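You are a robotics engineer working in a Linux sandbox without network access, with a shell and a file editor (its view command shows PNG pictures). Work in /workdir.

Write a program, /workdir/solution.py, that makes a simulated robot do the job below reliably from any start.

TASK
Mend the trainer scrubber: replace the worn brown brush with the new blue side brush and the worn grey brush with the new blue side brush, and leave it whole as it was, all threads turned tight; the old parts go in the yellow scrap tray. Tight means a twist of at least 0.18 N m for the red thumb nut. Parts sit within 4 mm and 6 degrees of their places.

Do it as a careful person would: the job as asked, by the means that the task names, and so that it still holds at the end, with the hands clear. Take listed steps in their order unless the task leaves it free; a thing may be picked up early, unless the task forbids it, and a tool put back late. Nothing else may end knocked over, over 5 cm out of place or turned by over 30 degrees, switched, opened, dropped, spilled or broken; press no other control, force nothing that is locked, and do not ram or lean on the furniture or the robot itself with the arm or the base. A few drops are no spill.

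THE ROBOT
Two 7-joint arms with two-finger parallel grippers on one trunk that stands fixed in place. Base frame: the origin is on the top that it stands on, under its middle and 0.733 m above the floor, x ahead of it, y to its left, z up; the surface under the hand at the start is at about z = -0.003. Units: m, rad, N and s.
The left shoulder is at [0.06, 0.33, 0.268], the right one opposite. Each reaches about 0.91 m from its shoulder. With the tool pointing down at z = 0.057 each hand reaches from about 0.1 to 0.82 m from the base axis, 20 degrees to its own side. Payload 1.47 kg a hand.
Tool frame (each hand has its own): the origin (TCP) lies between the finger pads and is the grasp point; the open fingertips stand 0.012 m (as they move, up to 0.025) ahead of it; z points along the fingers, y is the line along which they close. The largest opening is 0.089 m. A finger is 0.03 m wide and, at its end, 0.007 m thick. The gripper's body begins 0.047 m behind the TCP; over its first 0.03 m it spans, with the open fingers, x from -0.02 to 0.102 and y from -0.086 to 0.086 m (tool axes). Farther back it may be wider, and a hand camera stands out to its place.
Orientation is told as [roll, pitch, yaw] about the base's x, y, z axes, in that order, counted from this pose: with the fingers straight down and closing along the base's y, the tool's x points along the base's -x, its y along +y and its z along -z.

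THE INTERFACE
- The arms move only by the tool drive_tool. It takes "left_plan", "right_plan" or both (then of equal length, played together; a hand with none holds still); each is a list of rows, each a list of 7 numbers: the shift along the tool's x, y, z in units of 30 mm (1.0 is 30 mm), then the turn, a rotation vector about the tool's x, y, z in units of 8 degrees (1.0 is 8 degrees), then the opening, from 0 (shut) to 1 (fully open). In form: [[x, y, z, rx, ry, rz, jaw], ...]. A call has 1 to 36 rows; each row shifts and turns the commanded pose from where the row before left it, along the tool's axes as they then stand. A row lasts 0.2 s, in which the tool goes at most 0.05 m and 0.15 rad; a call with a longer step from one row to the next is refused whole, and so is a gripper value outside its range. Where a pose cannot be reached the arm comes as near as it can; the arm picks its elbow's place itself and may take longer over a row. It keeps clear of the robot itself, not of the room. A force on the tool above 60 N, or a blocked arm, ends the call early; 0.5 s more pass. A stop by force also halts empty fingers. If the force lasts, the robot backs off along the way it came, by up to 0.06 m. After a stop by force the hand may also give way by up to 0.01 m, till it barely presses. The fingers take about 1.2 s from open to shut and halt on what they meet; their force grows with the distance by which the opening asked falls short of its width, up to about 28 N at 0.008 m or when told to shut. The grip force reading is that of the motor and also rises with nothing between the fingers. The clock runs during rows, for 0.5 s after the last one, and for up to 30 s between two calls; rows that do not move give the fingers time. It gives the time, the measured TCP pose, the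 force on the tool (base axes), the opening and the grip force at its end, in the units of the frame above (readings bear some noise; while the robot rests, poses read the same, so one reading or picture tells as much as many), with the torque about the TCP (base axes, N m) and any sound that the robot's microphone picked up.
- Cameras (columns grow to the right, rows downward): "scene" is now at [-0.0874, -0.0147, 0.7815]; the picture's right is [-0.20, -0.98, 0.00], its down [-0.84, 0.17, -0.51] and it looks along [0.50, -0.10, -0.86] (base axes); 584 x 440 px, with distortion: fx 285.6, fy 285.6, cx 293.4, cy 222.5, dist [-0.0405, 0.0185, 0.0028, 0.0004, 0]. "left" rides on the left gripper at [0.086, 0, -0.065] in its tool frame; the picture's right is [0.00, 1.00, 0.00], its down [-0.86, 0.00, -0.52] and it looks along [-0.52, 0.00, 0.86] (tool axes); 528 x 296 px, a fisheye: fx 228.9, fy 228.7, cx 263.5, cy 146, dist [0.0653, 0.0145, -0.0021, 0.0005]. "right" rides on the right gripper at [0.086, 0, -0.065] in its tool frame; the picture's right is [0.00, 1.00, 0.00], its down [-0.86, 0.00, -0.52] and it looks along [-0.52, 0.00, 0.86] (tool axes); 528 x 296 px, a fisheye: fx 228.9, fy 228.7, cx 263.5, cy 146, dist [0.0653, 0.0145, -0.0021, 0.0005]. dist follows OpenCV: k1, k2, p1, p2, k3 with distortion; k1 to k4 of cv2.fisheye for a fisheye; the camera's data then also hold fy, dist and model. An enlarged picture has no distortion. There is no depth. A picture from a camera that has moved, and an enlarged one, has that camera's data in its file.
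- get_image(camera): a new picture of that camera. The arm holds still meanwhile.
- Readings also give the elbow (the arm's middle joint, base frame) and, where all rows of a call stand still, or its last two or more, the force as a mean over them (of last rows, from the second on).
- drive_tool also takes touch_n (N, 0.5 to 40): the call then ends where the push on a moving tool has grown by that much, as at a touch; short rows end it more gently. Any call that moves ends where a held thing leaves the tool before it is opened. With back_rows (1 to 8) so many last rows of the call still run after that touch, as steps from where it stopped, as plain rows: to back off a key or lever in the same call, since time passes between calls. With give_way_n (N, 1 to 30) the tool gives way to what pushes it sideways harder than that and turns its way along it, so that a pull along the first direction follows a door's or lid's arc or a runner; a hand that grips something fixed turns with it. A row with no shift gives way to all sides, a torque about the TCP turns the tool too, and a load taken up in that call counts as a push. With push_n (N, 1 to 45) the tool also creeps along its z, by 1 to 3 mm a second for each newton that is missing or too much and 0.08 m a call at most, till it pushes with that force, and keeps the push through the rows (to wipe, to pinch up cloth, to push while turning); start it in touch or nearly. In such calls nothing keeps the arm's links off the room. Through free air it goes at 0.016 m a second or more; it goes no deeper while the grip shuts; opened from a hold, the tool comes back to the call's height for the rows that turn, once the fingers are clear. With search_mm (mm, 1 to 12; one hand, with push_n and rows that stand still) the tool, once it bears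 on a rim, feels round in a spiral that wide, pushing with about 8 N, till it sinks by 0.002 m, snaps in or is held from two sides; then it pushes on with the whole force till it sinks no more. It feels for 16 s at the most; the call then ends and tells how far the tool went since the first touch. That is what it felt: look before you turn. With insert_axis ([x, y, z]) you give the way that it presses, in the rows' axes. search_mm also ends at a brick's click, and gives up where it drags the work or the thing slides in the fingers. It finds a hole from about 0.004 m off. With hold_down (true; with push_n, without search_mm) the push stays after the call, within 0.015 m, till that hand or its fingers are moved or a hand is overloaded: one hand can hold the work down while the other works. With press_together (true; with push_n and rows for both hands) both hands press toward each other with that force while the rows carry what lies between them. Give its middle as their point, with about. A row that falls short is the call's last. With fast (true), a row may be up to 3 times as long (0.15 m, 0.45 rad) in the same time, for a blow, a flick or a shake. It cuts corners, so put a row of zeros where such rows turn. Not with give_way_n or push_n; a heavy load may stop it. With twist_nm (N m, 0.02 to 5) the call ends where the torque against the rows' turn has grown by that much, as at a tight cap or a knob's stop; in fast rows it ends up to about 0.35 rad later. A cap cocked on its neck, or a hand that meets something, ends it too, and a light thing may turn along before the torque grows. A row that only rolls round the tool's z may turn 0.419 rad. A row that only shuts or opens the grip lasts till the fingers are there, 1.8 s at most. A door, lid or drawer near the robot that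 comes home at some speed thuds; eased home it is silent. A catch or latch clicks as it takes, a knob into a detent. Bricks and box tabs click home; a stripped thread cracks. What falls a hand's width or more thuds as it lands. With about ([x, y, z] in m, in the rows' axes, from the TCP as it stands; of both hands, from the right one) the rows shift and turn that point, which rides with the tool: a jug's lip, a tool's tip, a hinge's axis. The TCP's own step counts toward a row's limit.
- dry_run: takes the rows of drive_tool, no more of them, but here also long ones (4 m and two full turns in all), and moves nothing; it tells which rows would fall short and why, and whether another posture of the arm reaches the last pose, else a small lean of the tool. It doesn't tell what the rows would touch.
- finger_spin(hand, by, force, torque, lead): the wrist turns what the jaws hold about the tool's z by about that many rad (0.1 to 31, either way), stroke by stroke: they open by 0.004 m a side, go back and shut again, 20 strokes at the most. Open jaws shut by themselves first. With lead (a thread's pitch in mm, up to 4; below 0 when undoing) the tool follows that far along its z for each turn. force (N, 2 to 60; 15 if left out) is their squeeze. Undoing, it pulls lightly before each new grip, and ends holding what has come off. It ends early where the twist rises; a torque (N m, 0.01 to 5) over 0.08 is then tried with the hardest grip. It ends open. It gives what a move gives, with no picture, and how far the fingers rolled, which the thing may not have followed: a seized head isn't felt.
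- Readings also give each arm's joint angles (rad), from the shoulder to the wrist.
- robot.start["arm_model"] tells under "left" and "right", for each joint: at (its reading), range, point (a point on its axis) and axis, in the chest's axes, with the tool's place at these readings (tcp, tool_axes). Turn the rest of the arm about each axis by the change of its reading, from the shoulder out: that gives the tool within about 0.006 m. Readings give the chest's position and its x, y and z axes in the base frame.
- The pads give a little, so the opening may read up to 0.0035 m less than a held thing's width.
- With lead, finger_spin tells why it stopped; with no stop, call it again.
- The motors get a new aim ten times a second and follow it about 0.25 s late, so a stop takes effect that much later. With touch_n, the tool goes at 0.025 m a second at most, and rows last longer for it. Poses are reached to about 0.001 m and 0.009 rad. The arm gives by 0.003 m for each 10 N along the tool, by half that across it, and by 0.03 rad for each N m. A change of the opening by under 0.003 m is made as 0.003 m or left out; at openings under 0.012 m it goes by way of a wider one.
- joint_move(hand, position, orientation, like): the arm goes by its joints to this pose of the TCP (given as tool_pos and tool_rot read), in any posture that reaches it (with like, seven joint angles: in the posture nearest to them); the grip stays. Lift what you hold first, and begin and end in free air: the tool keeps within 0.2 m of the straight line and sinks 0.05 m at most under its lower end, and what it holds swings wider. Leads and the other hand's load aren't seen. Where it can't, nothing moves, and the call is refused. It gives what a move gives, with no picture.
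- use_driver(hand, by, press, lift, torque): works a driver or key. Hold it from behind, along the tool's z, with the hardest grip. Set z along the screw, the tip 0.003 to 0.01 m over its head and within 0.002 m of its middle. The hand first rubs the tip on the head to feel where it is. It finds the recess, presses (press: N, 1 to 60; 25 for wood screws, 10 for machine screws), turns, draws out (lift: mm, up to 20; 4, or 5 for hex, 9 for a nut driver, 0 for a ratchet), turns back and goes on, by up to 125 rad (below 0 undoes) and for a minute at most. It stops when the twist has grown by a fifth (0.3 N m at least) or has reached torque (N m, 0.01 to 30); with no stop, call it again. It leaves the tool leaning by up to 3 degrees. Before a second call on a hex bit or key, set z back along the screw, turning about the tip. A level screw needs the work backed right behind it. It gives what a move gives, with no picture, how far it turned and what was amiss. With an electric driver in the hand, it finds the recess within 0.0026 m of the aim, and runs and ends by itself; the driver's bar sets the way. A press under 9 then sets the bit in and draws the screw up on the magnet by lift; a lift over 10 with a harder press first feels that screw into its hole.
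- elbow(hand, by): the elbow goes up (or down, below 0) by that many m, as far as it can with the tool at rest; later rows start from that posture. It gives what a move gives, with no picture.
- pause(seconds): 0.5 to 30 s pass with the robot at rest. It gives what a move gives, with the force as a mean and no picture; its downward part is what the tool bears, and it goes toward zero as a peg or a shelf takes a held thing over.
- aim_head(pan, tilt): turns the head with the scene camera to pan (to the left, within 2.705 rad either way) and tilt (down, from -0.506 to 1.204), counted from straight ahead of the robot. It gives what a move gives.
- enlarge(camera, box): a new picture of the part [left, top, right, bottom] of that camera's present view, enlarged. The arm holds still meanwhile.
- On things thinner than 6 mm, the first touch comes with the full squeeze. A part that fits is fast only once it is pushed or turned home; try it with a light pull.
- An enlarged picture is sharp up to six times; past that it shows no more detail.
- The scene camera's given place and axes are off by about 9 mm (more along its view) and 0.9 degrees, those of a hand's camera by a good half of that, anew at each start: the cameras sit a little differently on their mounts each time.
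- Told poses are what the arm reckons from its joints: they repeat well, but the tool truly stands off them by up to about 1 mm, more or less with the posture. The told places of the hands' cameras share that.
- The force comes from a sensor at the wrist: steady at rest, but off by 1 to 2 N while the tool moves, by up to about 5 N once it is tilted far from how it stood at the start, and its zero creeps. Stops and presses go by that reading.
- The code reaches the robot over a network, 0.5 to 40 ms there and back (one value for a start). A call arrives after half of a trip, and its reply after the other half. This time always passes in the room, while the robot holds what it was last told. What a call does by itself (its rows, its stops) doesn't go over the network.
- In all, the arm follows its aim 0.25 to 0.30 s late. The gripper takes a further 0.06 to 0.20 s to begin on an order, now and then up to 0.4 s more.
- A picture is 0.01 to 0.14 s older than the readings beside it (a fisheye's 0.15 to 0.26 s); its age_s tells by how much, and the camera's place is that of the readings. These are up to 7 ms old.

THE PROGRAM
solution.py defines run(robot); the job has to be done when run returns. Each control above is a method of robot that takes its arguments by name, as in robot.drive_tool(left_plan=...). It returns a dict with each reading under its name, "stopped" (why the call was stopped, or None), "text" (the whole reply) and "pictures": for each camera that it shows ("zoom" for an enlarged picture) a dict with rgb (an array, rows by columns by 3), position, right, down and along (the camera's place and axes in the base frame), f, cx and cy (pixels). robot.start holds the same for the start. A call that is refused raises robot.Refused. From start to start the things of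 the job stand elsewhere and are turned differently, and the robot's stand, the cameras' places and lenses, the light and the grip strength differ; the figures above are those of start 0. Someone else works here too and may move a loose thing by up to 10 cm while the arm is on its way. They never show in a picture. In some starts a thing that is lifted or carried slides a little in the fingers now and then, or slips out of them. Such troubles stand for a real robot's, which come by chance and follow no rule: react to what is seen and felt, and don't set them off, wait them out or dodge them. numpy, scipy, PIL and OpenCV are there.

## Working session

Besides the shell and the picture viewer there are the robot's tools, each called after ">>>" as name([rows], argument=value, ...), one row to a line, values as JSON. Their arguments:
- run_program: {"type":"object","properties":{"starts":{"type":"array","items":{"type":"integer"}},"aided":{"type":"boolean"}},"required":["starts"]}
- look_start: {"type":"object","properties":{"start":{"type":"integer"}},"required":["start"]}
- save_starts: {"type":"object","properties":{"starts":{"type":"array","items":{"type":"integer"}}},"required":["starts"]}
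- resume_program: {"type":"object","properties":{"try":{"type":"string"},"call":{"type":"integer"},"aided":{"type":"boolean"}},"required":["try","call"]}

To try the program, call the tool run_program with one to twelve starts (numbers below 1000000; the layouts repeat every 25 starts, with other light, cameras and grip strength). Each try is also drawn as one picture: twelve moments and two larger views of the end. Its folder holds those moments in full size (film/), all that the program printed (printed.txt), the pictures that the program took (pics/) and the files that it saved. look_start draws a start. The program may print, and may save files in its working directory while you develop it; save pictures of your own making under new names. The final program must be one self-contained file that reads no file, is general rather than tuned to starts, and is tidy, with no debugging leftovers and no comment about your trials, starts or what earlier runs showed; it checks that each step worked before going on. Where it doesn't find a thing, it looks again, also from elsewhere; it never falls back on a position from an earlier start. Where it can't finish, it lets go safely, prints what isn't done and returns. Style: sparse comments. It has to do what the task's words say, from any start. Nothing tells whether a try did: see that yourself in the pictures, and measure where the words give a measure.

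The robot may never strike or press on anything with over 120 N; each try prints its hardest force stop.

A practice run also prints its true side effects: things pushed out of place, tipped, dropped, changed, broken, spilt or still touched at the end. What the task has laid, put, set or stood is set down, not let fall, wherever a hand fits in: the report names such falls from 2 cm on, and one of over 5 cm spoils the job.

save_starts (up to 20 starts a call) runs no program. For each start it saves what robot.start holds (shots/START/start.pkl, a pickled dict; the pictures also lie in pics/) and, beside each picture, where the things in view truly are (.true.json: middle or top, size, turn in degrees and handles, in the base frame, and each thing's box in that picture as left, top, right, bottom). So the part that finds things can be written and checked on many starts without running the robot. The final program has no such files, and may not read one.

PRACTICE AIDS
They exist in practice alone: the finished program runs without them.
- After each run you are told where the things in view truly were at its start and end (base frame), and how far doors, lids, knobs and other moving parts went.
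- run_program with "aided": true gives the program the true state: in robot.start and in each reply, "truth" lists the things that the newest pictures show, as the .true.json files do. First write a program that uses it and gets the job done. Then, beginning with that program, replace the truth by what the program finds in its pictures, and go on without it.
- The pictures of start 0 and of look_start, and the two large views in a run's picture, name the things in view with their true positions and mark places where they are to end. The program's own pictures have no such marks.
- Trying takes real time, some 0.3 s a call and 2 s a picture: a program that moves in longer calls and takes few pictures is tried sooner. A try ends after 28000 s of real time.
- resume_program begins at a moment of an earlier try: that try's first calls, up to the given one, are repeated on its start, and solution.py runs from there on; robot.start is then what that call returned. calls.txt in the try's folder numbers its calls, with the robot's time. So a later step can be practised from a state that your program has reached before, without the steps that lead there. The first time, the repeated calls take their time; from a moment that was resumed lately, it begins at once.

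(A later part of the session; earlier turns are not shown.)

```bash
cd /workdir && cat src/70_handler.py src/80_job.py
```

```text
# ---------------------------------------------------------------- carrying things

HOVER = {"nut": 0.055, "bar": 0.09, "new": 0.08, "worn": 0.08}


def opening(thing):
    return 2 * thing.radius + (0.028 if thing.height == BRUSH_H else 0.02)


def grips(thing, straight=False):
    """(cost, tool pose in the part's axes) for each way to hold the part."""
    def leaning(height, degrees, back=0.0):
        return pose(UP * height, rot([0, np.radians(degrees), 0]) @ DOWN) @ pose(-UP * back)

    small = thing.height < BRUSH_H
    if not thing.upright:
        if straight:
            return []
        if small:
            return [(0, leaning(0, degrees, 0.02)) for degrees in (-45, 45)]
        return [(abs(degrees - 45) / 150 + 4 * height, leaning(height, side * degrees, 0.004))
                for degrees in (45, 55, 35, 70, 90, 110, 130) for side in (1, -1) for height in (0.01, 0.026)]
    if small:
        return [(0, leaning(tip_ahead(2 * thing.radius) + 0.002 - thing.height / 2, 0))]
    return [(0, leaning(0.037, 0))] + [(0.1 + degrees / 150, leaning(0.032, side * degrees))
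                                       for degrees in (15, 30, 40, 50, 60) for side in (1, -1) if not straight]


class Handler(Lookout):
    """Picks parts up and sets them down."""

    def free_spots(self, thing, lying=False):
        """Poses on clear patches of the board or the table, and their costs."""
        grid = np.stack(np.meshgrid(np.arange(-0.36, 0.37, 0.02), np.arange(-0.36, 0.37, 0.02), 0), -1).reshape(-1, 3)
        spots = apply(self.base.T, grid)
        spots[:, 2] = self.level(spots) + (thing.radius if lying else thing.height / 2)
        if lying:
            turns = rot_z(np.linspace(-1.2, 1.2, 5)) @ rot([0, -np.pi / 2, 0])
        else:
            turns = self.base.T[:3, :3] @ rot_z(np.arange(4 if thing is self.bar else 1) * np.pi / 4)
        poses = pose(spots[:, None], turns).reshape(-1, 4, 4)
        balls = apply(poses, thing.balls()[:, :3])
        room = self.distance(balls, [thing]).min(1) - thing.radius
        if thing.kind == "nut" and self.bar.rod:
            for T in self.free_spots(self.bar)[0][:1]:
                room = np.minimum(room, box_distance(balls[:, 0], T, BAR) - thing.radius)
        clear = (room > 0.03) & (box_distance(poses[:, :3, 3], self.tray.T, TRAY * [1, 1, 9]) > 0)
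        poses, balls, room = poses[clear], balls[clear], room[clear]
        rim = np.vstack([ring(thing.radius + 0.01, 0, 12), ring(0.008, 0, 4)])
        patch = (balls[:, :, None] + rim).reshape(-1, balls.shape[1] * len(rim), 3)
        patch[..., 2] = self.level(patch)
        # The table surely spans whatever stands on it.
        standing = [apply(self.board.T, rounded_rect(BOARD, 0.01, 0)), apply(self.tray.T, BODY["tray"])]
        sides = ConvexHull(np.vstack(standing + [arm.kin.shoulder for arm in self.arms])[:, :2]).equations
        beyond = (balls[..., :2] @ sides[:, :2].T + sides[:, 2]).max((1, 2)) + thing.radius
        stretch = np.array([norm((poses[:, :3, 3] - arm.kin.shoulder)[:, :2]) for arm in self.arms])
        cost = (0.6 * norm(poses[:, :2, 3] - self.base.at[:2]) + 5 * np.maximum(0.07 - room, 0)
                + np.maximum(np.abs(stretch - 0.46) - 0.14, 0).sum(0) + 2 * np.maximum(beyond, 0)
                + 4 * np.clip(np.min([roughness(view, patch) for view in self.overviews], 0) - 0.05, 0, 0.2))
        usable, chosen = np.flatnonzero((beyond < 0.12) & (np.ptp(patch[..., 2], axis=1) == 0)), []
        for i in usable[np.argsort(cost[usable])]:
            if len(chosen) < 16 and all(np.abs(poses[i] - poses[k]).max() > 0.045 for k in chosen):
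                chosen.append(i)
        return poses[chosen], cost[chosen]

    def tray_spots(self, brush):
        spots = np.array([(x, y, 0.004 + (BRUSH_H - TRAY[2]) / 2) for x in (0, -0.022, 0.022) for y in (-0.05, 0.05)])
        poses = self.tray.T @ pose(spots)
        free = self.distance(poses[:, :3, 3], [brush, self.tray]) > brush.radius + 0.015
        cost = 5 * np.abs(spots[:, 0]) - 0.3 * norm(poses[:, :2, 3] - self.base.at[:2])
        return poses[free], (cost - cost.min())[free]

    def in_tray(self, thing):
        where = apply(inv(self.tray.T), thing.at)
        return bool(np.all(np.abs(where[:2]) < TRAY[:2] / 2 - 0.015) and where[2] < 0.045)

    def clearing(self, thing, T):
        """How far the part must rise from there to be free."""
        foot = T[2, 3] - thing.height / 2
        if self.rod_through(thing, T):
            return self.base.at[2] + STUD_Z + 0.015 - foot
        return 0.06 if self.tray.distance(T[:3, 3]) < 0.075 else 0.025

    def reach_for(self, arm, thing, grip, places):
        """The best of the places for the part held that way: its worth and the tool's pose."""
        targets, cost = places
        if not len(targets):
            return -np.inf, None
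        spins = pose(R=rot_z(np.linspace(0, 2 * np.pi, 2 if thing is self.bar else 24, endpoint=False)))
        poses = targets[:, None] @ spins @ grip
        rise = np.broadcast_to([[self.clearing(thing, T)] for T in targets], poses.shape[:2])
        rod = self.rod_through(thing, targets[0])
        ignore = [t for t in self.things if t is thing or rod and (t.rod == rod or t is self.bar and t.rod)]
        merit = self.merit(arm, poses, opening(thing), ignore=ignore)
        for way in poses @ pose(-UP * HOVER[thing.kind]), shifted(poses, rise[..., None] * UP):
            ok = merit > 0
            if ok.any():
                merit[ok] = np.minimum(merit[ok], self.merit(arm, way[ok], opening(thing), ignore=ignore))
        outward = unit((poses[..., :3, 3] - arm.kin.shoulder) * [1, 1, 0])
        ease = 0.03 * np.sum(poses[..., :3, 0] * outward, -1) - 0.03 - 0.8 * np.abs(poses[..., 2, 1])
        worth = np.where(merit > 0, merit + ease - np.reshape(cost, (-1, 1)), -np.inf)
        return worth.max(), poses.reshape(-1, 4, 4)[worth.argmax()]

    def plan(self, thing, places, straight=False):
        """The arm, grip and tool pose with which the part is best taken to one of the places."""
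        best, best_worth = None, -np.inf
        for (cost, grip), arm in itertools.product(grips(thing, straight), self.arms):
            if 1 - cost < best_worth:
                continue
            taking, grasp = self.reach_for(arm, thing, grip, (thing.T[None], 0))
            if taking - cost > best_worth:
                placing = self.reach_for(arm, thing, grip, places)[0]
                worth = min(taking, placing) - cost - 0.05 * self.is_parked(arm)
                if worth > best_worth:
                    best, best_worth = (arm, grip, grasp), worth
        return best

    def fetch(self, thing, places, for_rod=False):
        """Picks the part up so that it can go to the places; if need be, it is first set down elsewhere."""
        for _ in range(8):
            direct = self.plan(thing, places(thing), for_rod)
            plan = (direct or self.plan(thing, self.free_spots(thing))
                    or not thing.upright and self.plan(thing, self.free_spots(thing, lying=True)))
            if not plan:
                raise Trouble(f"no hand gets at the {thing.name}")
            arm = plan[0]
            if direct and (for_rod or thing.rod) and self.inspector is not arm:
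                self.inspect(arm)
            elif self.pick_up(thing, *plan):
                if direct:
                    return arm
                self.set_aside(arm)
        raise Trouble(f"the {thing.name} could not be picked up")

    def pick_up(self, thing, arm, grip, grasp):
        """Gives False if the part has moved so that the grasp must be planned anew."""
        planned, hover = thing.T, pose(-UP * HOVER[thing.kind])
        arm.jaw = opening(thing)
        self.travel(arm, grasp @ hover)
        if not self.measure(arm, thing):
            self.search(thing)
            return False
        axis = 0 if thing is self.bar else 2
        was, now = planned[:3, axis], thing.T[:3, axis]
        if thing.height < BRUSH_H:
            now = now * np.sign(now @ was)
        if norm(thing.at - planned[:3, 3]) > 0.012 or angle_between(was, now) > 0.15:
            return False
        grasp = pose(thing.at, swing(was, now)) @ pose(-planned[:3, 3]) @ grasp
        arm.home_in(grasp @ pose(-UP * 0.6 * HOVER[thing.kind]))
        if arm.move(grasp, 0.005, touch_n=4):
            raise Trouble(f"the hand met something on its way down to the {thing.name}")
        arm.set_jaw(0)
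        self.check_grip(arm, thing)
        arm.load = thing, inv(grip)
        self.lift(arm)
        return True

    def lift(self, arm):
        thing = arm.load[0]
        if thing.rod:
            self.inspector = None
        goal = thing.at[2] + self.clearing(thing, thing.T)
        for _ in range(4):
            rise = goal - (arm.pose @ arm.load[1])[2, 3]
            if rise < 0.006:
                thing.rod = 0
                return
            arm.shift(UP * rise, 0.005, touch_n=10)
            self.measure_load(arm)
        raise Trouble(f"the {thing.name} is caught on something")

    def levelled(self, arm, target):
        """The tool's pose, near its present one, that has the held part in the target's place."""
        thing, held = arm.load
        R = (arm.pose @ held)[:3, :3]
        R = swing(R[:, 2], target[:3, 2]) @ R
        if thing is self.bar:
            R = swing(R[:, 0], target[:3, 0] * np.sign(R[:, 0] @ target[:3, 0])) @ R
        return pose(target[:3, 3], R) @ inv(held)

    def set_aside(self, arm):
        thing, held = arm.load
        for lying in False, True:
            worth, tool = self.reach_for(arm, thing, inv(held), self.free_spots(thing, lying))
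            if worth > -np.inf:
                self.travel(arm, shifted(tool, UP * 0.03))
                return self.set_down(arm, tool @ held)
        raise Trouble(f"there is no free place for the {thing.name}")

    def put_in_tray(self, arm):
        for _ in range(4):
            thing, held = arm.load
            worth, tool = self.reach_for(arm, thing, inv(held), self.tray_spots(thing))
            if worth == -np.inf:
                raise Trouble("the scrap tray is out of this hand's reach")
            planned = self.tray.T
            self.travel(arm, shifted(tool, UP * 0.06))
            if not self.measure_tray(arm.camera.wide()):
                self.tray.lost_at = self.tray.at
                raise Trouble("the scrap tray is not where it was")
            spot = (tool @ held)[:3, 3]
            if norm(apply(self.tray.T @ inv(planned), spot) - spot) < 0.012:
                return self.set_down(arm, tool @ held)
        raise Trouble("the scrap tray does not keep its place")

    def set_down(self, arm, target):
        thing = arm.load[0]
        self.measure_load(arm)
        tool = self.levelled(arm, target)
        arm.move(pose([*tool[:2, 3], arm.aim[2, 3]], tool[:3, :3]))
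        near = shifted(tool, UP * 0.008)
        if not (arm.move(near, 0.004, touch_n=3.5) or arm.move(shifted(tool, -UP * 0.016), 0.002, touch_n=3.5)):
            raise Trouble(f"there is nothing to bear the {thing.name} there")
        self.measure_load(arm)
        if (arm.pose @ arm.load[1])[2, 3] > target[2, 3] + 0.25 * thing.height + 0.003:
            self.things.append(Thing("obstacle", "obstacle", shifted(target, -UP * BRUSH_H / 2)))
            raise Trouble(f"something is in the way of the {thing.name}")
        self.let_go(arm, target)

    def let_go(self, arm, T):
        """Opens, draws back, and looks how the part has come to stand."""
        thing = arm.load[0]
        arm.set_jaw(arm.width + 0.005)
        arm.set_jaw(opening(thing) - 0.004)
        arm.load, thing.T, thing.rod = None, T, self.rod_through(thing, T)
        arm.move(arm.aim @ pose(-UP * HOVER[thing.kind]), 0.015)
        if not self.measure(arm, thing):
            self.search(thing)

    def slide_on(self, arm, rod, seat):
        """Lowers the held part over the stud until it rests at the seat."""
        thing, held = arm.load
        worth, tool = self.reach_for(arm, thing, inv(held), (seat[None], 0))
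        if worth == -np.inf:
            raise Trouble(f"this hand cannot bring the {thing.name} to its place")
        rise = UP * self.clearing(thing, seat)
        seen = max(self.rods, key=lambda r: self.rods[r].at @ tool[:3, 0]) if thing is self.bar else rod
        beside = [[0, 0.035, -0.01], [0, -0.035, -0.01]] if thing is self.bar else [[-0.055, 0, -0.01], [-0.03, 0.05, -0.01], [-0.03, -0.05, -0.01]]
        beside = shifted(tool, rise) @ pose(beside)
        self.travel(arm, beside[np.argmax(self.merit(arm, beside, arm.width))])
        self.inspector = None
        seat = shifted(seat, (self.sight_stud(arm, seen) - self.rods[seen].at) / 2)
        self.measure_load(arm)
        arm.home_in(shifted(self.levelled(arm, seat), rise - UP * 0.005), 0.0003)
        for _ in range(4):
            for gap, step in (0.008, 0.004), (-0.004, 0.002):
                drop = (arm.pose @ arm.load[1])[2, 3] - seat[2, 3] - gap
                if drop > 0 and arm.shift(-UP * drop, step, touch_n=4):
                    break
            else:
                raise Trouble(f"the {thing.name} found no seat")
            self.measure_load(arm)
            if (arm.pose @ arm.load[1])[2, 3] < seat[2, 3] + 0.002:
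                return seat
            arm.follow([arm.aim] * 3, push_n=6, search_mm=4)
        raise Trouble(f"the {thing.name} does not go over the stud")

    def recover(self):
        """Frees the hands after a step has gone wrong."""
        self.inspector = None
        for arm in self.arms:
            if self.is_parked(arm) and not arm.load:
                continue
            self.link("pause", seconds=1.5)
            arm.aim = arm.pose
            if arm.load and arm.width < 2 * arm.load[0].radius - 0.012:
                arm.load[0].lost_at, arm.load = (arm.pose @ arm.load[1])[:3, 3], None
            if not arm.load:
                arm.set_jaw(max(arm.jaw, arm.width + 0.01))
            for _ in range(8):
                higher = shifted(arm.aim, UP * 0.02)
                _, spare, room = self.judge(arm, np.array([arm.aim, higher]), arm.width, arm.load, on_the_way=True)
                if room[0] > 0.015 or spare[1] < 0.004 or arm.move(higher, 0.005, touch_n=10):
                    break
            if arm.load:
                arm.load[0].rod = 0
                self.set_aside(arm)


# ---------------------------------------------------------------- the job

STROKE_END = 2.7
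LEAD = PITCH / (2 * np.pi)


class Mender(Handler):
    def reach_round(self, nut, wrist):
        """Centres a hand on the nut, as seen from two sides, and lowers it; gives the arm and the nut's gap."""
        def ease(arm):
            poses = arm.above(nut.at + UP * 0.075, np.linspace(-2.2, 2.2, 5))
            return self.merit(arm, poses, 0.05).min() - abs(norm((nut.at - arm.kin.shoulder)[:2]) - 0.45) - 0.1 * self.is_parked(arm)

        arm = max(self.arms, key=ease)
        arm.jaw, half_turn = opening(nut), np.sign(wrist) * np.pi
        self.travel(arm, arm.above(nut.at + UP * 0.07, wrist - half_turn))
        arm.wind(wrist - half_turn)
        first = self.sight_nut(arm.camera, nut.at)[1]
        arm.roll(-half_turn)
        second = self.sight_nut(arm.camera, nut.at)[1]
        seat = self.seat(nut, nut.rod)[:3, 3]
        centre = (first + second) / 2
        if norm(first - second) > 0.004 or norm((centre - seat)[:2]) > 0.008:
            raise Trouble("the scrubber has moved")
        gap = np.clip(centre[2] - seat[2], 0, THREAD)
        R = swing(arm.pose[:3, 2], -UP) @ arm.pose[:3, :3]
        grasp = pose([*centre[:2], seat[2] + gap - NUT_H / 2 + 0.0025 + tip_ahead(2 * NUT_R)], R)
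        arm.home_in(shifted(grasp, UP * 0.02), 0.0003)
        if arm.shift(-UP * 0.02, 0.004, touch_n=4):
            raise Trouble(f"the hand met something on its way down to the {nut.name}")
        arm.home_in(grasp, 0.0004, 2)
        self.inspector = None
        return arm, gap

    def regrip(self, arm, nut, wrist):
        if abs(arm.joints[6] - wrist) > 0.3:
            arm.set_jaw(2 * NUT_R + 0.009)
            arm.wind(wrist)
        arm.set_jaw(0)
        self.check_grip(arm, nut)

    def unscrew(self, nut):
        if not nut.rod:
            return
        arm, gap = self.reach_round(nut, -STROKE_END)
        unloaded = arm.rest()[2]
        nut.to_turn = gap / LEAD
        for stroke in range(10):
            self.regrip(arm, nut, -STROKE_END)
            begun = arm.joints[6]
            if stroke == 0:
                arm.roll(-0.35, turn=0.06, twist_nm=1.5)
            angle = STROKE_END - arm.joints[6]
            if arm.roll(-angle, -angle * LEAD, twist_nm=0.4):
                raise Trouble(f"the {nut.name} binds")
            nut.to_turn = min(nut.to_turn + STROKE_END - begun, THREAD / LEAD)
            if nut.to_turn > THREAD / LEAD - 2:
                arm.shift(UP * 0.002)
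                if arm.rest()[2] > unloaded - 2:
                    arm.load = nut, inv(grips(nut)[0][1])
                    nut.T = self.seat(nut, nut.rod)
                    self.lift(arm)
                    return self.set_aside(arm)
                arm.shift(-UP * 0.002)
        raise Trouble(f"the {nut.name} does not come off")

    def take_off_bar(self):
        if self.bar.rod:
            self.set_aside(self.fetch(self.bar, self.free_spots))

    def scrap(self, brush):
        if not self.in_tray(brush):
            self.put_in_tray(self.fetch(brush, self.tray_spots))
        if not self.in_tray(brush):
            raise Trouble(f"the {brush.name} is not in the tray")

    def put_on(self, thing, rod):
        if not thing.rod:
            arm = self.fetch(thing, lambda _: (self.seat(thing, rod)[None], 0), for_rod=True)
            self.let_go(arm, self.slide_on(arm, rod, self.seat(thing, rod)))
        if not thing.rod or abs(thing.at[2] - self.seat(thing, rod)[2, 3]) > 0.003:
            raise Trouble(f"the {thing.name} does not sit in its place")

    def screw_on(self, nut, rod):
        if not nut.rod:
            arm = self.fetch(nut, lambda _: (self.seat(nut, rod)[None], 0), for_rod=True)
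            T = self.slide_on(arm, rod, shifted(self.seat(nut, rod), UP * THREAD))
            axis, angles = (arm.pose @ arm.load[1])[:3, 3], np.linspace(0, min(1.5, arm.joints[6] + 2.9), 12)[1:]
            arm.follow(pose(axis - np.outer(angles * LEAD + 0.0005, UP), rot_z(-angles)) @ pose(-axis) @ arm.aim)
            nut.to_turn = THREAD / LEAD - angles[-1]
            self.let_go(arm, T)
            if not nut.rod:
                raise Trouble(f"the {nut.name} did not stay on its stud")
        arm, gap = self.reach_round(nut, STROKE_END)
        lowest = arm.aim[2, 3] - gap
        nut.to_turn = min(nut.to_turn, gap / LEAD + 4)
        while nut.to_turn > 2.5:
            self.regrip(arm, nut, STROKE_END)
            angle = min(arm.joints[6] + STROKE_END, nut.to_turn - 2.4)
            nut.to_turn -= angle
            if arm.roll(angle, min(angle * LEAD, arm.aim[2, 3] - lowest), twist_nm=0.12):
                break
        for _ in range(2):
            self.link("finger_spin", hand=arm.name, by=8, lead=PITCH * 1000, force=20, torque=0.28)
            arm.aim, arm.jaw = arm.pose, arm.width
            self.regrip(arm, nut, 0)
            arm.roll(0.3, turn=0.01, twist_nm=0.2)
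            arm.rest()
            log(arm.torque, arm.joints[6])
            arm.set_jaw(0.045)
        arm.shift(UP * 0.055)
        self.measure(arm, nut)

    def persist(self, step, *arguments):
        """Does the step; after a mishap, frees the hands, finds things again and has another go."""
        for tries_left in range(5, -1, -1):
            try:
                if tries_left < 5:
                    self.recover()
                    self.inspect(min(self.arms, key=lambda arm: norm(arm.pose[:3, 3] - self.base.at)))
                    for thing in self.things:
                        if thing.lost_at is not None:
                            self.search(thing)
                return step(*arguments)
            except Trouble:
                if not tries_left:
                    raise

    def mend(self):
        steps = [(f"undo the {nut.name}", self.unscrew, nut) for nut in self.nuts]
        steps.append(("take off the tie bar", self.take_off_bar))
        for rod, worn, new in zip(self.rods, self.worn, self.new):
            steps += [(f"put the {worn.name} in the tray", self.scrap, worn), (f"fit the {new.name}", self.put_on, new, rod)]
        steps.append(("put the tie bar back", self.put_on, self.bar, 1))
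        steps += [(f"screw the {nut.name} on tight", self.screw_on, nut, rod) for rod, nut in zip(self.rods, self.nuts)]
        try:
            self.survey()
            while steps:
                self.persist(*steps[0][1:])
                steps.pop(0)
            print("The scrubber is mended.")
        except Trouble as trouble:
            print(f"Stopped, as {trouble}. Not done: {'; '.join(step[0] for step in steps)}.")
            with contextlib.suppress(Trouble):
                self.recover()
        for arm in self.arms:
            with contextlib.suppress(Trouble):
                self.park(arm)


def run(robot):
    Mender(Link(robot)).mend()
```

```bash
cd /workdir && cat src/30_view.py src/35_stereo.py src/40_colour.py src/45_edges.py
```

```text
# ---------------------------------------------------------------- pictures

class View:
    """A picture with its camera; mount is the camera's correction in its own axes."""

    def __init__(self, picture, mount=np.eye(4), gain=np.ones(3)):
        self.rgb, self.gain = np.ascontiguousarray(picture["rgb"], np.uint8), gain
        axes = np.column_stack([picture[k] for k in ("right", "down", "along")])
        self.told = pose(picture["position"], rot(rotvec(axes)))
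        self.T = self.told @ mount
        self.f = np.array([picture["f"], picture.get("fy", picture["f"])])
        self.c = np.array([picture["cx"], picture["cy"]])
        self.model, self.k = picture.get("model"), picture.get("dist")
        self.size = np.array(self.rgb.shape[1::-1])

    @property
    def eye(self):
        return self.T[:3, 3]

    def distort(self, p):
        if self.model is None:
            return p
        k, r2 = self.k, np.sum(p * p, -1, keepdims=True)
        if self.model == "fisheye":
            return p * (1 + r2 * (k[0] + r2 * (k[1] + r2 * (k[2] + r2 * k[3]))))
        tangent = np.array([k[3], k[2]])
        return p * (1 + r2 * (k[0] + r2 * (k[1] + r2 * k[4])) + 2 * (p @ tangent)[..., None]) + r2 * tangent

    def project(self, points):
        q = (np.asarray(points) - self.eye) @ self.T[:3, :3]
        if self.model == "fisheye":
            p = unit(q[..., :2]) * np.arctan2(norm(q[..., :2]), q[..., 2])[..., None]
        else:
            p = q[..., :2] / np.maximum(q[..., 2:], 1e-3)
        return self.distort(p) * self.f + self.c

    def ray(self, pixels):
        seen = (np.asarray(pixels, float) - self.c) / self.f
        p = seen.copy()
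        for _ in range(12):
            p += 0.8 * (seen - self.distort(p))
        if self.model == "fisheye":
            a = norm(p)[..., None]
            q = np.concatenate([unit(p) * np.sin(a), np.cos(a)], -1)
        else:
            q = unit(np.concatenate([p, np.ones_like(p[..., :1])], -1))
        return q @ self.T[:3, :3].T

    def on_level(self, pixels, z):
        d = self.ray(pixels)
        return self.eye + d * ((z - self.eye[2]) / np.minimum(d[..., 2:], -1e-3))

    def shows(self, pixels, margin=2):
        return np.all((pixels >= margin) & (pixels <= self.size - 1 - margin), -1)

    def scale(self, point):
        """Pixels for each metre at that point."""
        d = unit(point - self.eye)
        across = unit(np.cross(d, self.T[:3, 2] + 1e-6))
        return norm(self.project(point + 1e-3 * across) - self.project(point)) * 1e3


class Camera:
    def __init__(self, link, name, arm=None):
        self.link, self.name, self.arm = link, name, arm
        self.mount = np.eye(4)
        self.picture = link.state["pictures"][name]
        self.balance(self.picture)
        if arm:
            self.on_tool = inv(arm.pose) @ View(self.picture).told

    def balance(self, picture):
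        """Takes the commonest hue, that of the grey table and walls, for neutral."""
        rgb = cv2.blur(np.asarray(picture["rgb"], np.float32), (5, 5))[::3, ::3].reshape(-1, 3)
        rgb = np.log(rgb[(rgb.min(1) > 35) & (rgb.max(1) < 240)])
        chroma = rgb - rgb.mean(1, keepdims=True)
        cast = np.median(chroma, 0)
        for _ in range(8):
            cast = np.average(chroma, 0, np.exp(-(norm(chroma - cast) / 0.07) ** 2) + 1e-9)
        self.gain = np.exp(-cast)

    def expect(self, T=None):
        """The camera's geometry as it stands, or with the tool at T."""
        view = View(self.picture, self.mount, self.gain)
        if self.arm:
            view.T = (self.arm.pose if T is None else T) @ self.on_tool @ self.mount
        return view

    def wide(self):
        self.link.settle()
        self.picture = self.link("get_image", camera=self.name)["pictures"][self.name]
        return View(self.picture, self.mount, self.gain)

    def zoom(self, point, radius):
        self.link.settle()
        view = self.expect()
        half = np.minimum(max(radius * view.scale(point), 24), view.size / 2)
        centre = np.clip(view.project(point), half, view.size - half)
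        box = np.r_[centre - half, centre + half].round().astype(int).tolist()
        return View(self.link("enlarge", camera=self.name, box=box)["pictures"]["zoom"], self.mount, self.gain)

    def calibrate(self, sights, leeway):
        """Corrects the mount from (view, where a point seemed, where it is); gives the points' level shift."""
        seen = [apply(inv(view.T), seemed) for view, seemed, _ in sights]

        def misfit(u):
            gaps = [u]
            for (view, _, point), q in zip(sights, seen):
                gap = apply(inv(nudged(view.told, u[:6] * spread)), point + np.r_[u[6:] * leeway, 0]) - q
                gaps.append((gap - 0.8 * unit(q) * (gap @ unit(q))) / (0.0002 + 0.001 * norm(q)))
            return np.concatenate(gaps)

        spread = np.repeat([0.007, 0.012], 3)
        fit = least_squares(misfit, np.zeros(8), loss="soft_l1", f_scale=2)
        self.mount = nudged(np.eye(4), fit.x[:6] * spread)
        return np.r_[fit.x[6:] * leeway, 0]


def sample(image, pixels):
    flat = np.asarray(pixels, np.float32).reshape(-1, 2)
    grid = np.resize(flat, (-(-len(flat) // 1024), 1024, 2))
    values = cv2.remap(image, grid, None, cv2.INTER_LINEAR, borderMode=cv2.BORDER_CONSTANT)
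    return values.reshape((-1,) + image.shape[2:])[:len(flat)].reshape(np.shape(pixels)[:-1] + image.shape[2:])


def stereo_points(views, tool):
    """Points in the room, by a depth sweep over pictures from one hand at three places."""
    first = views[0]
    pixels = np.stack(np.meshgrid(*map(np.arange, first.size)), -1)
    rays = first.ray(pixels).astype(np.float32)
    usable = (rays @ first.T[:3, 2] > np.cos(1.02)).astype(np.uint8)
    balls = np.vstack(hand_balls(SPAN))
    balls = balls[(balls[:, 0] < 0.03) & (balls[:, 2] > -0.09)]
    for centre, radius in zip(apply(tool, balls[:, :3]), balls[:, 3]):
        x, y = views[-1].project(centre)
        cv2.circle(usable, (int(x), int(y)), int(radius * views[-1].scale(centre)) + 8, 0, -1)
    usable = cv2.erode(usable, np.ones((9, 9)), borderValue=0)

    def mean(image):
        return cv2.blur(image, (9, 9))

    greys = [np.log(cv2.GaussianBlur(v.rgb.mean(2).astype(np.float32), (0, 0), 0.7) + 20) - 4.5 for v in views]
    level = mean(greys[0])
    spread = np.sqrt(np.maximum(mean(greys[0] ** 2) - level ** 2, 1e-6))
    depths = 1 / np.linspace(0.7, 4.2, 72)
    scores = []
    for depth in depths:
        score = np.ones(usable.shape, np.float32)
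        for view, grey in zip(views[1:], greys[1:]):
            at = cv2.resize(view.project(first.eye + cv2.resize(rays, None, fx=0.25, fy=0.25) * depth),
                            tuple(first.size)).astype(np.float32)
            moved = cv2.remap(grey, at, None, cv2.INTER_LINEAR)
            m = mean(moved)
            match = (mean(moved * greys[0]) - m * level) / (spread * np.sqrt(np.maximum(mean(moved ** 2) - m * m, 1e-4)))
            score = np.minimum(score, match * cv2.remap(usable, at, None, cv2.INTER_NEAREST))
        scores.append(score)
    scores = np.array(scores)
    best, top = scores.argmax(0), scores.max(0)
    rival = np.where(np.abs(np.arange(len(depths))[:, None, None] - best) > 4, scores, -1).max(0)
    sure = (usable > 0) & (top > 0.88) & (top - rival > 0.12) & (spread > 0.035)
    return (first.eye + rays * depths[best][..., None])[sure]


def solid(points):
    """Thins the points out and drops the strays."""
    cells, count = np.unique(np.round(points / 0.012).astype(int), axis=0, return_counts=True)
    points = cells[count >= 2] * 0.012
    if not len(points):
        return points
    return points[cKDTree(points).query_ball_point(points, 0.04, return_length=True) >= 14]


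def tint(view, colour):
    """How strongly each pixel has that colour; 1 is just enough."""
    r, g, b = cv2.split(cv2.GaussianBlur(view.rgb, (0, 0), 0.8).astype(np.float32) * view.gain.astype(np.float32))
    total = r + g + b + 25
    if colour == "red":
        return np.minimum(r - 2 * g + b, 2 * (r - b)) / total / 0.12
    if colour == "blue":
        return np.minimum(b - r, 2 * (b - g)) / total / 0.14
    if colour == "green":
        return np.minimum(g - r, 3 * (g - b)) / total / 0.05
    return np.minimum(np.minimum(r, g) - b, 3 * g - 1.6 * r) / total / 0.115


def blobs(view, colour, least=12):
    """The convex outlines of the patches of that colour, the largest first."""
    score = tint(view, colour)
    mask = (score > 1).astype(np.uint8)
    if colour == "red" and view.model is None:
        kernel = np.ones((5, 5), np.uint8)
        # The bar mirrors the nut, more faintly.
        strongest = cv2.dilate(cv2.blur(score, (9, 9)), np.ones((81, 81), np.uint8))
        inside = mask & (score > np.minimum(0.7 * strongest, 3))
        seeds = 2 * cv2.erode(inside, kernel) + cv2.erode((score < 0.7).astype(np.uint8), kernel)
        mask = (cv2.watershed(view.rgb, seeds.astype(np.int32)) == 2).astype(np.uint8)
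    if colour == "blue":
        mask = cv2.morphologyEx(mask, cv2.MORPH_CLOSE, np.ones((3, 3) if view.model else (7, 7), np.uint8))
    contours = cv2.findContours(mask, cv2.RETR_EXTERNAL, cv2.CHAIN_APPROX_NONE)[0]
    contours = sorted((c for c in contours if cv2.contourArea(c) >= least), key=cv2.contourArea, reverse=True)
    return [cv2.convexHull(c)[:, 0].astype(float) for c in contours]


COMPASS = ring(1, 0, 36)[:, :2]


def extent(pixels):
    return (pixels @ COMPASS.T).max(0)


def middle(hull):
    return (hull.min(0) + hull.max(0)) / 2


def outline_gaps(view, hull, points):
    """By how many pixels the seen outline stands out beyond that of the model, all round."""
    whole = view.shows(hull[(hull @ COMPASS.T).argmax(0)])
    gaps = extent(hull) + 0.5 - extent(view.project(points))
    return np.where(whole, gaps, np.maximum(gaps, 0))


def outline_fit(view, hull, body, guess, freedom):
    """Fits the body's outline, shifting it and turning it about the vertical; gives pose and misfit."""
    scale = view.scale(guess[:3, 3])

    def moved(u):
        d = u * freedom
        return pose(guess[:3, 3] + d[:3], rot_z(d[3]) @ guess[:3, :3])

    def gaps(u):
        return outline_gaps(view, hull, apply(moved(u), body)) / scale

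    def misfit(u):
        gap = gaps(u) / (0.001 + 1 / scale)
        # Something in front may hide a piece of the outline.
        return np.r_[gap / (1 + gap ** 2) ** np.where(gap < 0, 0.35, 0.15), u]

    u = least_squares(misfit, np.zeros(4), max_nfev=25, ftol=1e-3).x
    return moved(u), np.sqrt(np.mean(gaps(u) ** 2))


COLOUR = {"nut": "red", "new": "blue", "tray": "yellow"}
BODY = {"nut": np.vstack([ring(0.0157, z) for z in (-0.008, 0.008)]),
        "new": np.vstack([ring(BRUSH_R - 0.001, z) for z in (-0.04, 0.04)]),
        "tray": np.vstack([rounded_rect(TRAY, 0.012, z) for z in (-0.02, 0.02)])}


def sightings(view, kind, level, near=None):
    """(misfit, pose) for each patch that might be such a part, standing or lying on that level."""
    body, found = BODY[kind], []
    half = body.max(0)
    stances = [(half[2], R) for R in rot_z([0, 0.8, 1.6, 2.4] if kind == "tray" else [0])]
    if kind != "tray":
        stances += [(half[0], R @ rot([0, -np.pi / 2, 0])) for R in rot_z([0, 1, 2])]
    for hull in blobs(view, COLOUR[kind])[:16]:
        spot = view.on_level(middle(hull), level + half.min())
        size = np.sqrt(cv2.contourArea(hull.astype(np.float32))) / view.scale(spot) / norm(half)
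        if 0.7 < size < 2.6 and norm(spot) < 1.15 and (near is None or norm(spot - near) < 0.3):
            fits = [outline_fit(view, hull, body, pose(view.on_level(middle(hull), level + z), R),
                                [0.1, 0.1, 0.03 if kind == "nut" else 0.002, 3]) for z, R in stances]
            T, misfit = min(fits, key=lambda fit: fit[1] * (1 - 0.3 * fit[0][2, 2]))
            found.append((misfit + 0.003 * (not view.shows(hull).all()), T))
    return sorted(found, key=lambda sighting: sighting[0])


def scrubber_sighting(view, level):
    """The likeliest pair of red nuts over a green plate: how likely, and the plate's pose."""
    nuts, green, best = [], tint(view, "green"), (0, None)
    for hull in blobs(view, "red")[:30]:
        spot = view.on_level(middle(hull), level + SEAT_Z + NUT_H / 2)
        if 0.02 < np.sqrt(cv2.contourArea(hull.astype(np.float32))) / view.scale(spot) < 0.04 and norm(spot) < 1.1:
            nuts.append(spot)
    corners = np.array(list(itertools.product((-0.095, -0.07, 0.07, 0.095), (-0.048, 0.048), [PLATE[2]])))
    for a, b in itertools.combinations(nuts, 2):
        T = pose((a + b) / 2 * [1, 1, 0] + UP * level, rot_z(np.arctan2(*(b - a)[1::-1])))
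        likely = np.mean(sample(green, view.project(apply(T, corners))) > 1)
        likely *= np.exp(-((norm(b - a) - 2 * ROD_X) / 0.02) ** 2)
        best = max(best, (likely, T), key=lambda option: option[0])
    return best


# Edges of the parts, as rows of a point and its tangent, for an eye given in the part's axes.

def circle_edge(radius, z, n=36, x=0.0):
    points = ring(radius, z, n)
    return np.c_[points + [x, 0, 0], np.cross(UP, points) / radius]


def straight_edge(a, b, n):
    return np.c_[np.linspace(a, b, n), np.tile(unit(np.subtract(b, a)), (n, 1))]


def flank_edges(eye, radius, low, high, n):
    spread = np.arccos(min(radius / max(norm(eye[:2]), 1e-6), 1))
    feet = rot_z(np.arctan2(eye[1], eye[0]) + np.array([-spread, spread])) @ [radius, 0, 0]
    return np.vstack([straight_edge(p + UP * low, p + UP * high, n * (spread > 1)) for p in feet])


def nut_edges(eye):
    foot = circle_edge(0.0158, -0.0079, 48)
    return np.vstack([circle_edge(0.0156, 0.0081, 48), circle_edge(0.0045, NUT_H / 2, 24),
                      flank_edges(eye, NUT_R, -0.007, 0.007, 5), foot[foot[:, :2] @ eye[:2] > NUT_R ** 2]])


def rim_edge(eye, radius, z, chamfer, n):
    """The chamfered top of a cylinder: its outline on the far side, the chamfer's foot on the near side."""
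    outer, inner = circle_edge(radius, z - chamfer, n), circle_edge(radius - chamfer, z, n)
    facing = np.sum((eye - outer[:, :3]) * (unit(outer[:, :3] * [1, 1, 0]) + UP), 1) > 0
    return np.where(facing[:, None], outer, inner)


def stud_edges(eye):
    tip = STUD_Z / 2
    return np.vstack([circle_edge(0.0028, tip, 24), flank_edges(eye, 0.004, tip - 0.0125, tip - 0.0025, 10)])


def hub_edges(eye):
    top = BRUSH_H / 2
    return np.vstack([rim_edge(eye, HUB_R, top, 0.001, 48), circle_edge(BORE_R, top, 24),
                      flank_edges(eye, HUB_R, top - 0.009, top - 0.002, 4)])


def hub_side_edges(eye):
    """The hub of a brush that lies on its side."""
    rim = circle_edge(HUB_R, BRUSH_H / 2 - 0.0007, 48)
    return np.vstack([rim[(rim[:, :2] @ eye[:2] > HUB_R ** 2) != (eye[2] > BRUSH_H / 2)],
                      flank_edges(eye, HUB_R, BRUSH_H / 2 - 0.009, BRUSH_H / 2 - 0.002, 8)])


def bar_edges(eye):
    x, y, z = BAR / 2 - [0.0002, 0.0002, 0.0004]
    edges = []
    for s in (-1, 1):
        edges += [straight_edge([0.01 - x, s * y, z], [x - 0.01, s * y, z], 24),
                  straight_edge([s * x, -0.005, z], [s * x, 0.005, z], 8), circle_edge(HOLE_R, z, 20, s * ROD_X)]
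    return np.vstack(edges)


def slab_edges(eye, size=PLATE):
    """The outline of a flat box, from its underside."""
    edges = []
    for axis, s in itertools.product((0, 1), (-1, 1)):
        out, along = s * np.eye(3)[axis], np.eye(3)[1 - axis] * (size[1 - axis] / 2 - 0.015)
        centre = out * size[axis] / 2 + UP * (0.001 if eye @ out > size[axis] / 2 else size[2] - 0.001)
        edges.append(straight_edge(centre - along, centre + along, 30))
    return np.vstack(edges)


EDGES = {"nut": nut_edges, "bar": bar_edges, "new": hub_edges, "worn": hub_edges, "rod": stud_edges}


def edge_field(view, blur):
    """The contrast at each pixel, as a vector at twice the angle of the edge's normal."""
    image = cv2.GaussianBlur(np.log(view.rgb.astype(np.float32) + 20), (0, 0), blur)
    gx, gy = (cv2.Sobel(image, cv2.CV_32F, *d) * blur / 3 for d in ((1, 0), (0, 1)))
    field = np.stack([(gx * gx - gy * gy).mean(2), (2 * gx * gy).mean(2)], -1)
    return field / np.sqrt(norm(field) + 1e-9)[..., None]


def roughness(view, patches):
    """The strongest contrast within each patch of points; 1 where the picture does not show it all."""
    pixels = view.project(patches)
    contrast = cv2.dilate(norm(edge_field(view, 1.0)), np.ones((3, 3)))
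    return np.where(view.shows(pixels), sample(contrast, pixels), 1).max(-1)


def in_picture(view, edges, T):
    """Pixels, normals and doubled normals of the edges."""
    pixels = view.project(apply(T, edges[:, :3]))
    x, y = np.moveaxis(unit(view.project(apply(T, edges[:, :3] + 1e-4 * edges[:, 3:])) - pixels), -1, 0)
    return pixels, np.stack([y, -x], -1), np.stack([y * y - x * x, -2 * x * y], -1)


def edge_score(field, pixels, doubled):
    found = sample(field, pixels)
    return (np.sum(found * doubled, -1) / (norm(found) + 0.07)).mean(-1)


def edge_search(view, shape, poses, reach, grain):
    """The best match among the poses, each slid in its own plane."""
    field = edge_field(view, max(0.8, 0.6 * grain * view.scale(poses[0][:3, 3])))
    steps = [np.arange(-(r // grain), r // grain + 1) * grain for r in np.broadcast_to(reach, 2)]
    slides = np.stack(np.meshgrid(*steps, 0), -1).reshape(-1, 3)
    best = (-1, poses[0])
    for T in poses:
        edges, moves = shape(apply(inv(T), view.eye)), slides @ T[:3, :3].T
        scores = edge_score(field, view.project(apply(T, edges[:, :3]) + moves[:, None]), in_picture(view, edges, T)[2])
        if scores.max() > best[0]:
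            best = scores.max(), shifted(T, moves[scores.argmax()])
    return best[1]


def edge_fit(view, shape, guess, freedom, window=0.0015):
    """Pulls the part's edges onto those of the picture; gives the pose and how well they agree."""
    scale, freedom = view.scale(guess[:3, 3]), np.asarray(freedom)
    field, u = edge_field(view, max(0.8, 0.00015 * scale)), np.zeros(6)
    for width in np.maximum(np.geomspace(window, 0.0006, 4) * scale, 2):
        T = nudged(guess, u * freedom)
        edges = shape(apply(inv(T), view.eye))
        pixels, normals, doubled = in_picture(view, edges, T)
        offsets = np.linspace(-width, width, 41)
        profile = np.sum(sample(field, pixels[:, None] + offsets[:, None] * normals[:, None]) * doubled[:, None], -1)
        peaks = (profile[:, 1:-1] > np.maximum(profile[:, :-2], 0)) & (profile[:, 1:-1] >= profile[:, 2:])
        strength = peaks * (profile / (np.abs(profile) + 0.15) * np.exp(-0.7 * (offsets / width) ** 2))[:, 1:-1]
        target = pixels + offsets[1:-1][strength.argmax(1), None] * normals
        weight = strength.max(1) * view.shows(target) * np.sqrt(40 / len(edges))

        def misfit(u):
            gap = np.sum((view.project(apply(nudged(guess, u * freedom), edges[:, :3])) - target) * normals, 1)
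            return np.r_[weight * gap / (1 + (4 * gap / width) ** 2) ** 0.35 / max(0.0002 * scale, 0.5), u]

        u = least_squares(misfit, u, max_nfev=15).x
    T = nudged(guess, u * freedom)
    return T, edge_score(field, *in_picture(view, edges, T)[::2])
```

```bash
cd /workdir && cat exp/dbg.py lv.py util.py; ls runs | tail -8
```

```text
import time, pickle, traceback, functools
np.set_printoptions(precision=4,suppress=True,linewidth=200)
_f=open('log.txt','w'); _t0=time.time(); _G={'depth':0,'truth':{},'n':0,'link':None}
def log(*a):
    L=_G['link']
    print('%d %.0fs'%(_G['n'],L.state['clock'] if L else 0),' '*_G['depth']+' '.join(map(str,a)),file=_f,flush=True)
def _fmt(x):
    if isinstance(x,Thing): return x.name.replace(' ','_')
    if isinstance(x,(Arm,Camera)): return x.name
    if isinstance(x,np.ndarray):
        if x.shape==(4,4): return 'T%s z%s yaw%.1f'%(x[:3,3],x[:3,2].round(3),np.degrees(np.arctan2(x[1,0],x[0,0])))
        return str(x) if x.size<=7 else 'arr%s'%(x.shape,)
    if isinstance(x,(tuple,list)): return '('+', '.join(map(_fmt,x[:4]))+')'
    if isinstance(x,(float,np.floating)): return '%.4g'%x
    if isinstance(x,(int,str,bool,np.bool_,type(None))): return str(x)
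    return getattr(x,'__name__',type(x).__name__)
_KIND={'trainer scrubber base':'base','silver tie bar':'bar','blue side brush':'new','red thumb nut':'nut','worn brown brush':'worn','worn grey brush':'worn','yellow scrap tray':'tray','scrubber work board':'board'}
def _err(kind,T):
    c=[t for t in _G['truth'] if _KIND.get(t['name'])==kind]
    if not c or T is None: return ''
    p=T[:3,3]+UP*{'base':STUD_Z/2,'board':0.006}.get(kind,0)
    t=min(c,key=lambda t:norm(t['centre']-p))
    return 'ERR %s %s yaw %.1f tilt %s/%.1f'%(kind,((p-t['centre'])*1e3).round(1),np.degrees(wrap(np.arctan2(T[1,0],T[0,0])-np.radians(t['yaw']))),t.get('tilt'),np.degrees(angle_between(T[:3,2],UP)))
_call=Link.__call__
def _logged_call(self,control,**k):
    _G['link']=self; _G['n']+=1
    r=_call(self,control,**k)
    if r.get('pictures') and 'truth' in r: _G['truth']=r['truth']
    opts={a:b for a,b in k.items() if 'plan' not in a}
    if (control=='drive_tool' and (opts or r['stopped'])) or control in('finger_spin','elbow','joint_move'):
        h=k.get('hand') or ('left' if 'left_plan' in k else 'right')
        extra=[l for l in r['text'].split('\n') if not l.startswith(('left','right','chest','head','clock','stopped','stops so'))]
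        log('.',control[:6],h[0],opts,r[h+'_tool_pos'],'F',r[h+'_contact_force'],'T',r[h+'_ft_torque'],'w',r[h+'_gripper_width'],'j',r[h+'_joint angles'][2::4],(r['stopped'] or '')[11:110],extra or '')
    return r
Link.__call__=_logged_call
def _trace(cls,name,after=None,enter=True):
    f=getattr(cls,name,None) if cls else globals().get(name)
    if f is None: return
    @functools.wraps(f)
    def g(*a,**k):
        args=' '.join(_fmt(x) for x in a[1:])
        if enter: log('>',name,args)
        _G['depth']+=1
        try: r=f(*a,**k)
        except Trouble as e:
            _G['depth']-=1; log('!!',name,e); raise
        _G['depth']-=1
        if r is not None or after: log('<',name,'' if enter else args.split(' ')[0],'=',_fmt(r),after(r,*a) if after else '')
        return r
    setattr(cls,name,g) if cls else globals().__setitem__(name,g)
_trace(None,'edge_fit',enter=False)
_trace(Camera,'calibrate',lambda r,c,*a:'mount %s %s'%(c.mount[:3,3]*1e3,np.degrees(rotvec(c.mount[:3,:3]))),False)
_trace(Planner,'travel')
_trace(Lookout,'measure_tray',enter=False)
for _n in 'calibrate feel look_at head_sweep search lying_fit'.split(): _trace(Lookout,_n)
for _n in 'find_scrubber inspect tell_ends'.split(): _trace(Lookout,_n,lambda r,s,*a:_fmt(s.base.T)+_err('base',s.base.T))
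_trace(Lookout,'calibrate_scene',lambda r,s:_fmt(inv(s.base.T)@s.board.T))
_trace(Lookout,'measure',lambda r,s,arm,t:'%s rod %d %s'%(_fmt(t.T),t.rod,_err(t.kind,t.T)))
_trace(Lookout,'measure_load',lambda r,s,arm:_fmt(arm.load[1])+_err(arm.load[0].kind,arm.pose@arm.load[1]))
def _dump(r,s):
    pickle.dump(dict(start={k:v for k,v in s.link.robot.start.items()},things=[(t.T,t.rod) for t in s.things],board=s.board.T,table=s.table,clutter=None if s.clutter is None else s.clutter.data,
      rest=[a.rest_heading for a in s.arms],mounts=[a.camera.mount for a in s.arms]+[s.scene.mount],over=[v.__dict__ for v in s.overviews]),open('world.pkl','wb'))
    return 'rt %.0f'%(time.time()-_t0)
_trace(Lookout,'survey',_dump)
if 'Mender' in globals():
    for _n,_v in list(vars(Mender).items())+list(vars(Handler).items()):
        if callable(_v) and not _n.startswith('__') and _n not in('clearing','reach_for','levelled','in_tray','regrip','tray_spots','free_spots','mend'): _trace(Mender,_n)
import sys,re,glob
# lv.py run start [regex] [from call] [to call]
f=glob.glob(f'runs/{int(sys.argv[1]):03d}_start{sys.argv[2]}/log.txt')[0]
pat=sys.argv[3] if len(sys.argv)>3 else '.'
a,b=(int(sys.argv[4]),int(sys.argv[5])) if len(sys.argv)>4 else (0,1e9)
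for l in open(f):
    if not l[0].isdigit() or not a<=int(l.split()[0])<=b or not re.search(pat,l): continue
    l=re.sub(r' +',' ',l.rstrip()).replace('z[0. 0. 1.] ','').replace('[ ','[').replace(' ]',']').replace(', ',',').replace("'",'').replace('drive_ ','').replace('edge_fit ','')
    l=re.sub(r' \((left|right) hand\): the ',' ',l); l=re.sub(r'force on the tool changed.*?(\[|$)',r'touch \1',l)
    l=re.sub(r'(first|second)_(thumb|blue)_',lambda m:m.group(1)[0]+'_',l)
    if 'ERR' in l and 'load' not in l: l=re.sub(r'T\[.*yaw-?[\d.]+ ?(rod -?\d )?ERR',r'\1ERR',l)
    print(l[:230])
import json,glob,pickle,time,os,sys
def load_src(g,upto='99'):
    exec(compile(''.join(open(f).read() for f in sorted(glob.glob('/workdir/src/*.py')) if os.path.basename(f)[:2]<=upto),'src','exec'),g)
    g['np'].set_printoptions(precision=4,suppress=True,linewidth=170)
def pic(f):
    import cv2,numpy as np
    d=json.load(open(f[:-4]+'.json')); d['rgb']=cv2.imread(f)[...,::-1].copy()
    return d
def truth(s):
    th={}
    for c in ['scene','left','right']:
        for t in json.load(open(f'/workdir/shots/{s%25}/pics/000_{c}.true.json'))['things']:
            th[(t['name'],tuple(t.get('centre',t.get('top'))))]=t
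    return list(th.values())
def draw(g,view,shape,T,im=None,col=(0,255,0)):
    import cv2,numpy as np
    im=view.rgb[...,::-1].copy() if im is None else im
    e=shape(g['apply'](g['inv'](T),view.eye)) if callable(shape) else shape
    for p in view.project(g['apply'](T,e[:,:3])): cv2.circle(im,tuple(np.round(np.clip(p,-1e4,1e4)*16).astype(int)),24,col,-1,cv2.LINE_AA,4)
    return im
def grid(ims,cols,out='pics/m.png',sc=1):
    import cv2,numpy as np
    ims=[cv2.resize(i,None,fx=sc,fy=sc,interpolation=cv2.INTER_AREA) for i in ims]
    H=max(i.shape[0] for i in ims);W=max(i.shape[1] for i in ims)
    M=np.zeros((-(-len(ims)//cols)*H,cols*W,3),np.uint8)
    for k,i in enumerate(ims): M[(k//cols)*H:(k//cols)*H+i.shape[0],(k%cols)*W:(k%cols)*W+i.shape[1]]=i
    cv2.imwrite(out,M)
def sub(f,a,b,n=1):
    f=glob.glob(f'/workdir/src/{f}*')[0] if f.isdigit() else f
    s=open(f).read(); assert a in s,(f,a); open(f,'w').write(s.replace(a,b,n))
def between(f,a,b,new):
    f=glob.glob(f'/workdir/src/{f}*')[0] if f.isdigit() else f
    s=open(f).read(); i=s.index(a); j=s.index(b,i+1) if b else len(s); open(f,'w').write(s[:i]+new+s[j:])
012_start19
013_start1
013_start4
013_start5
014_start1
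014_start19
014_start4
015_start19
```

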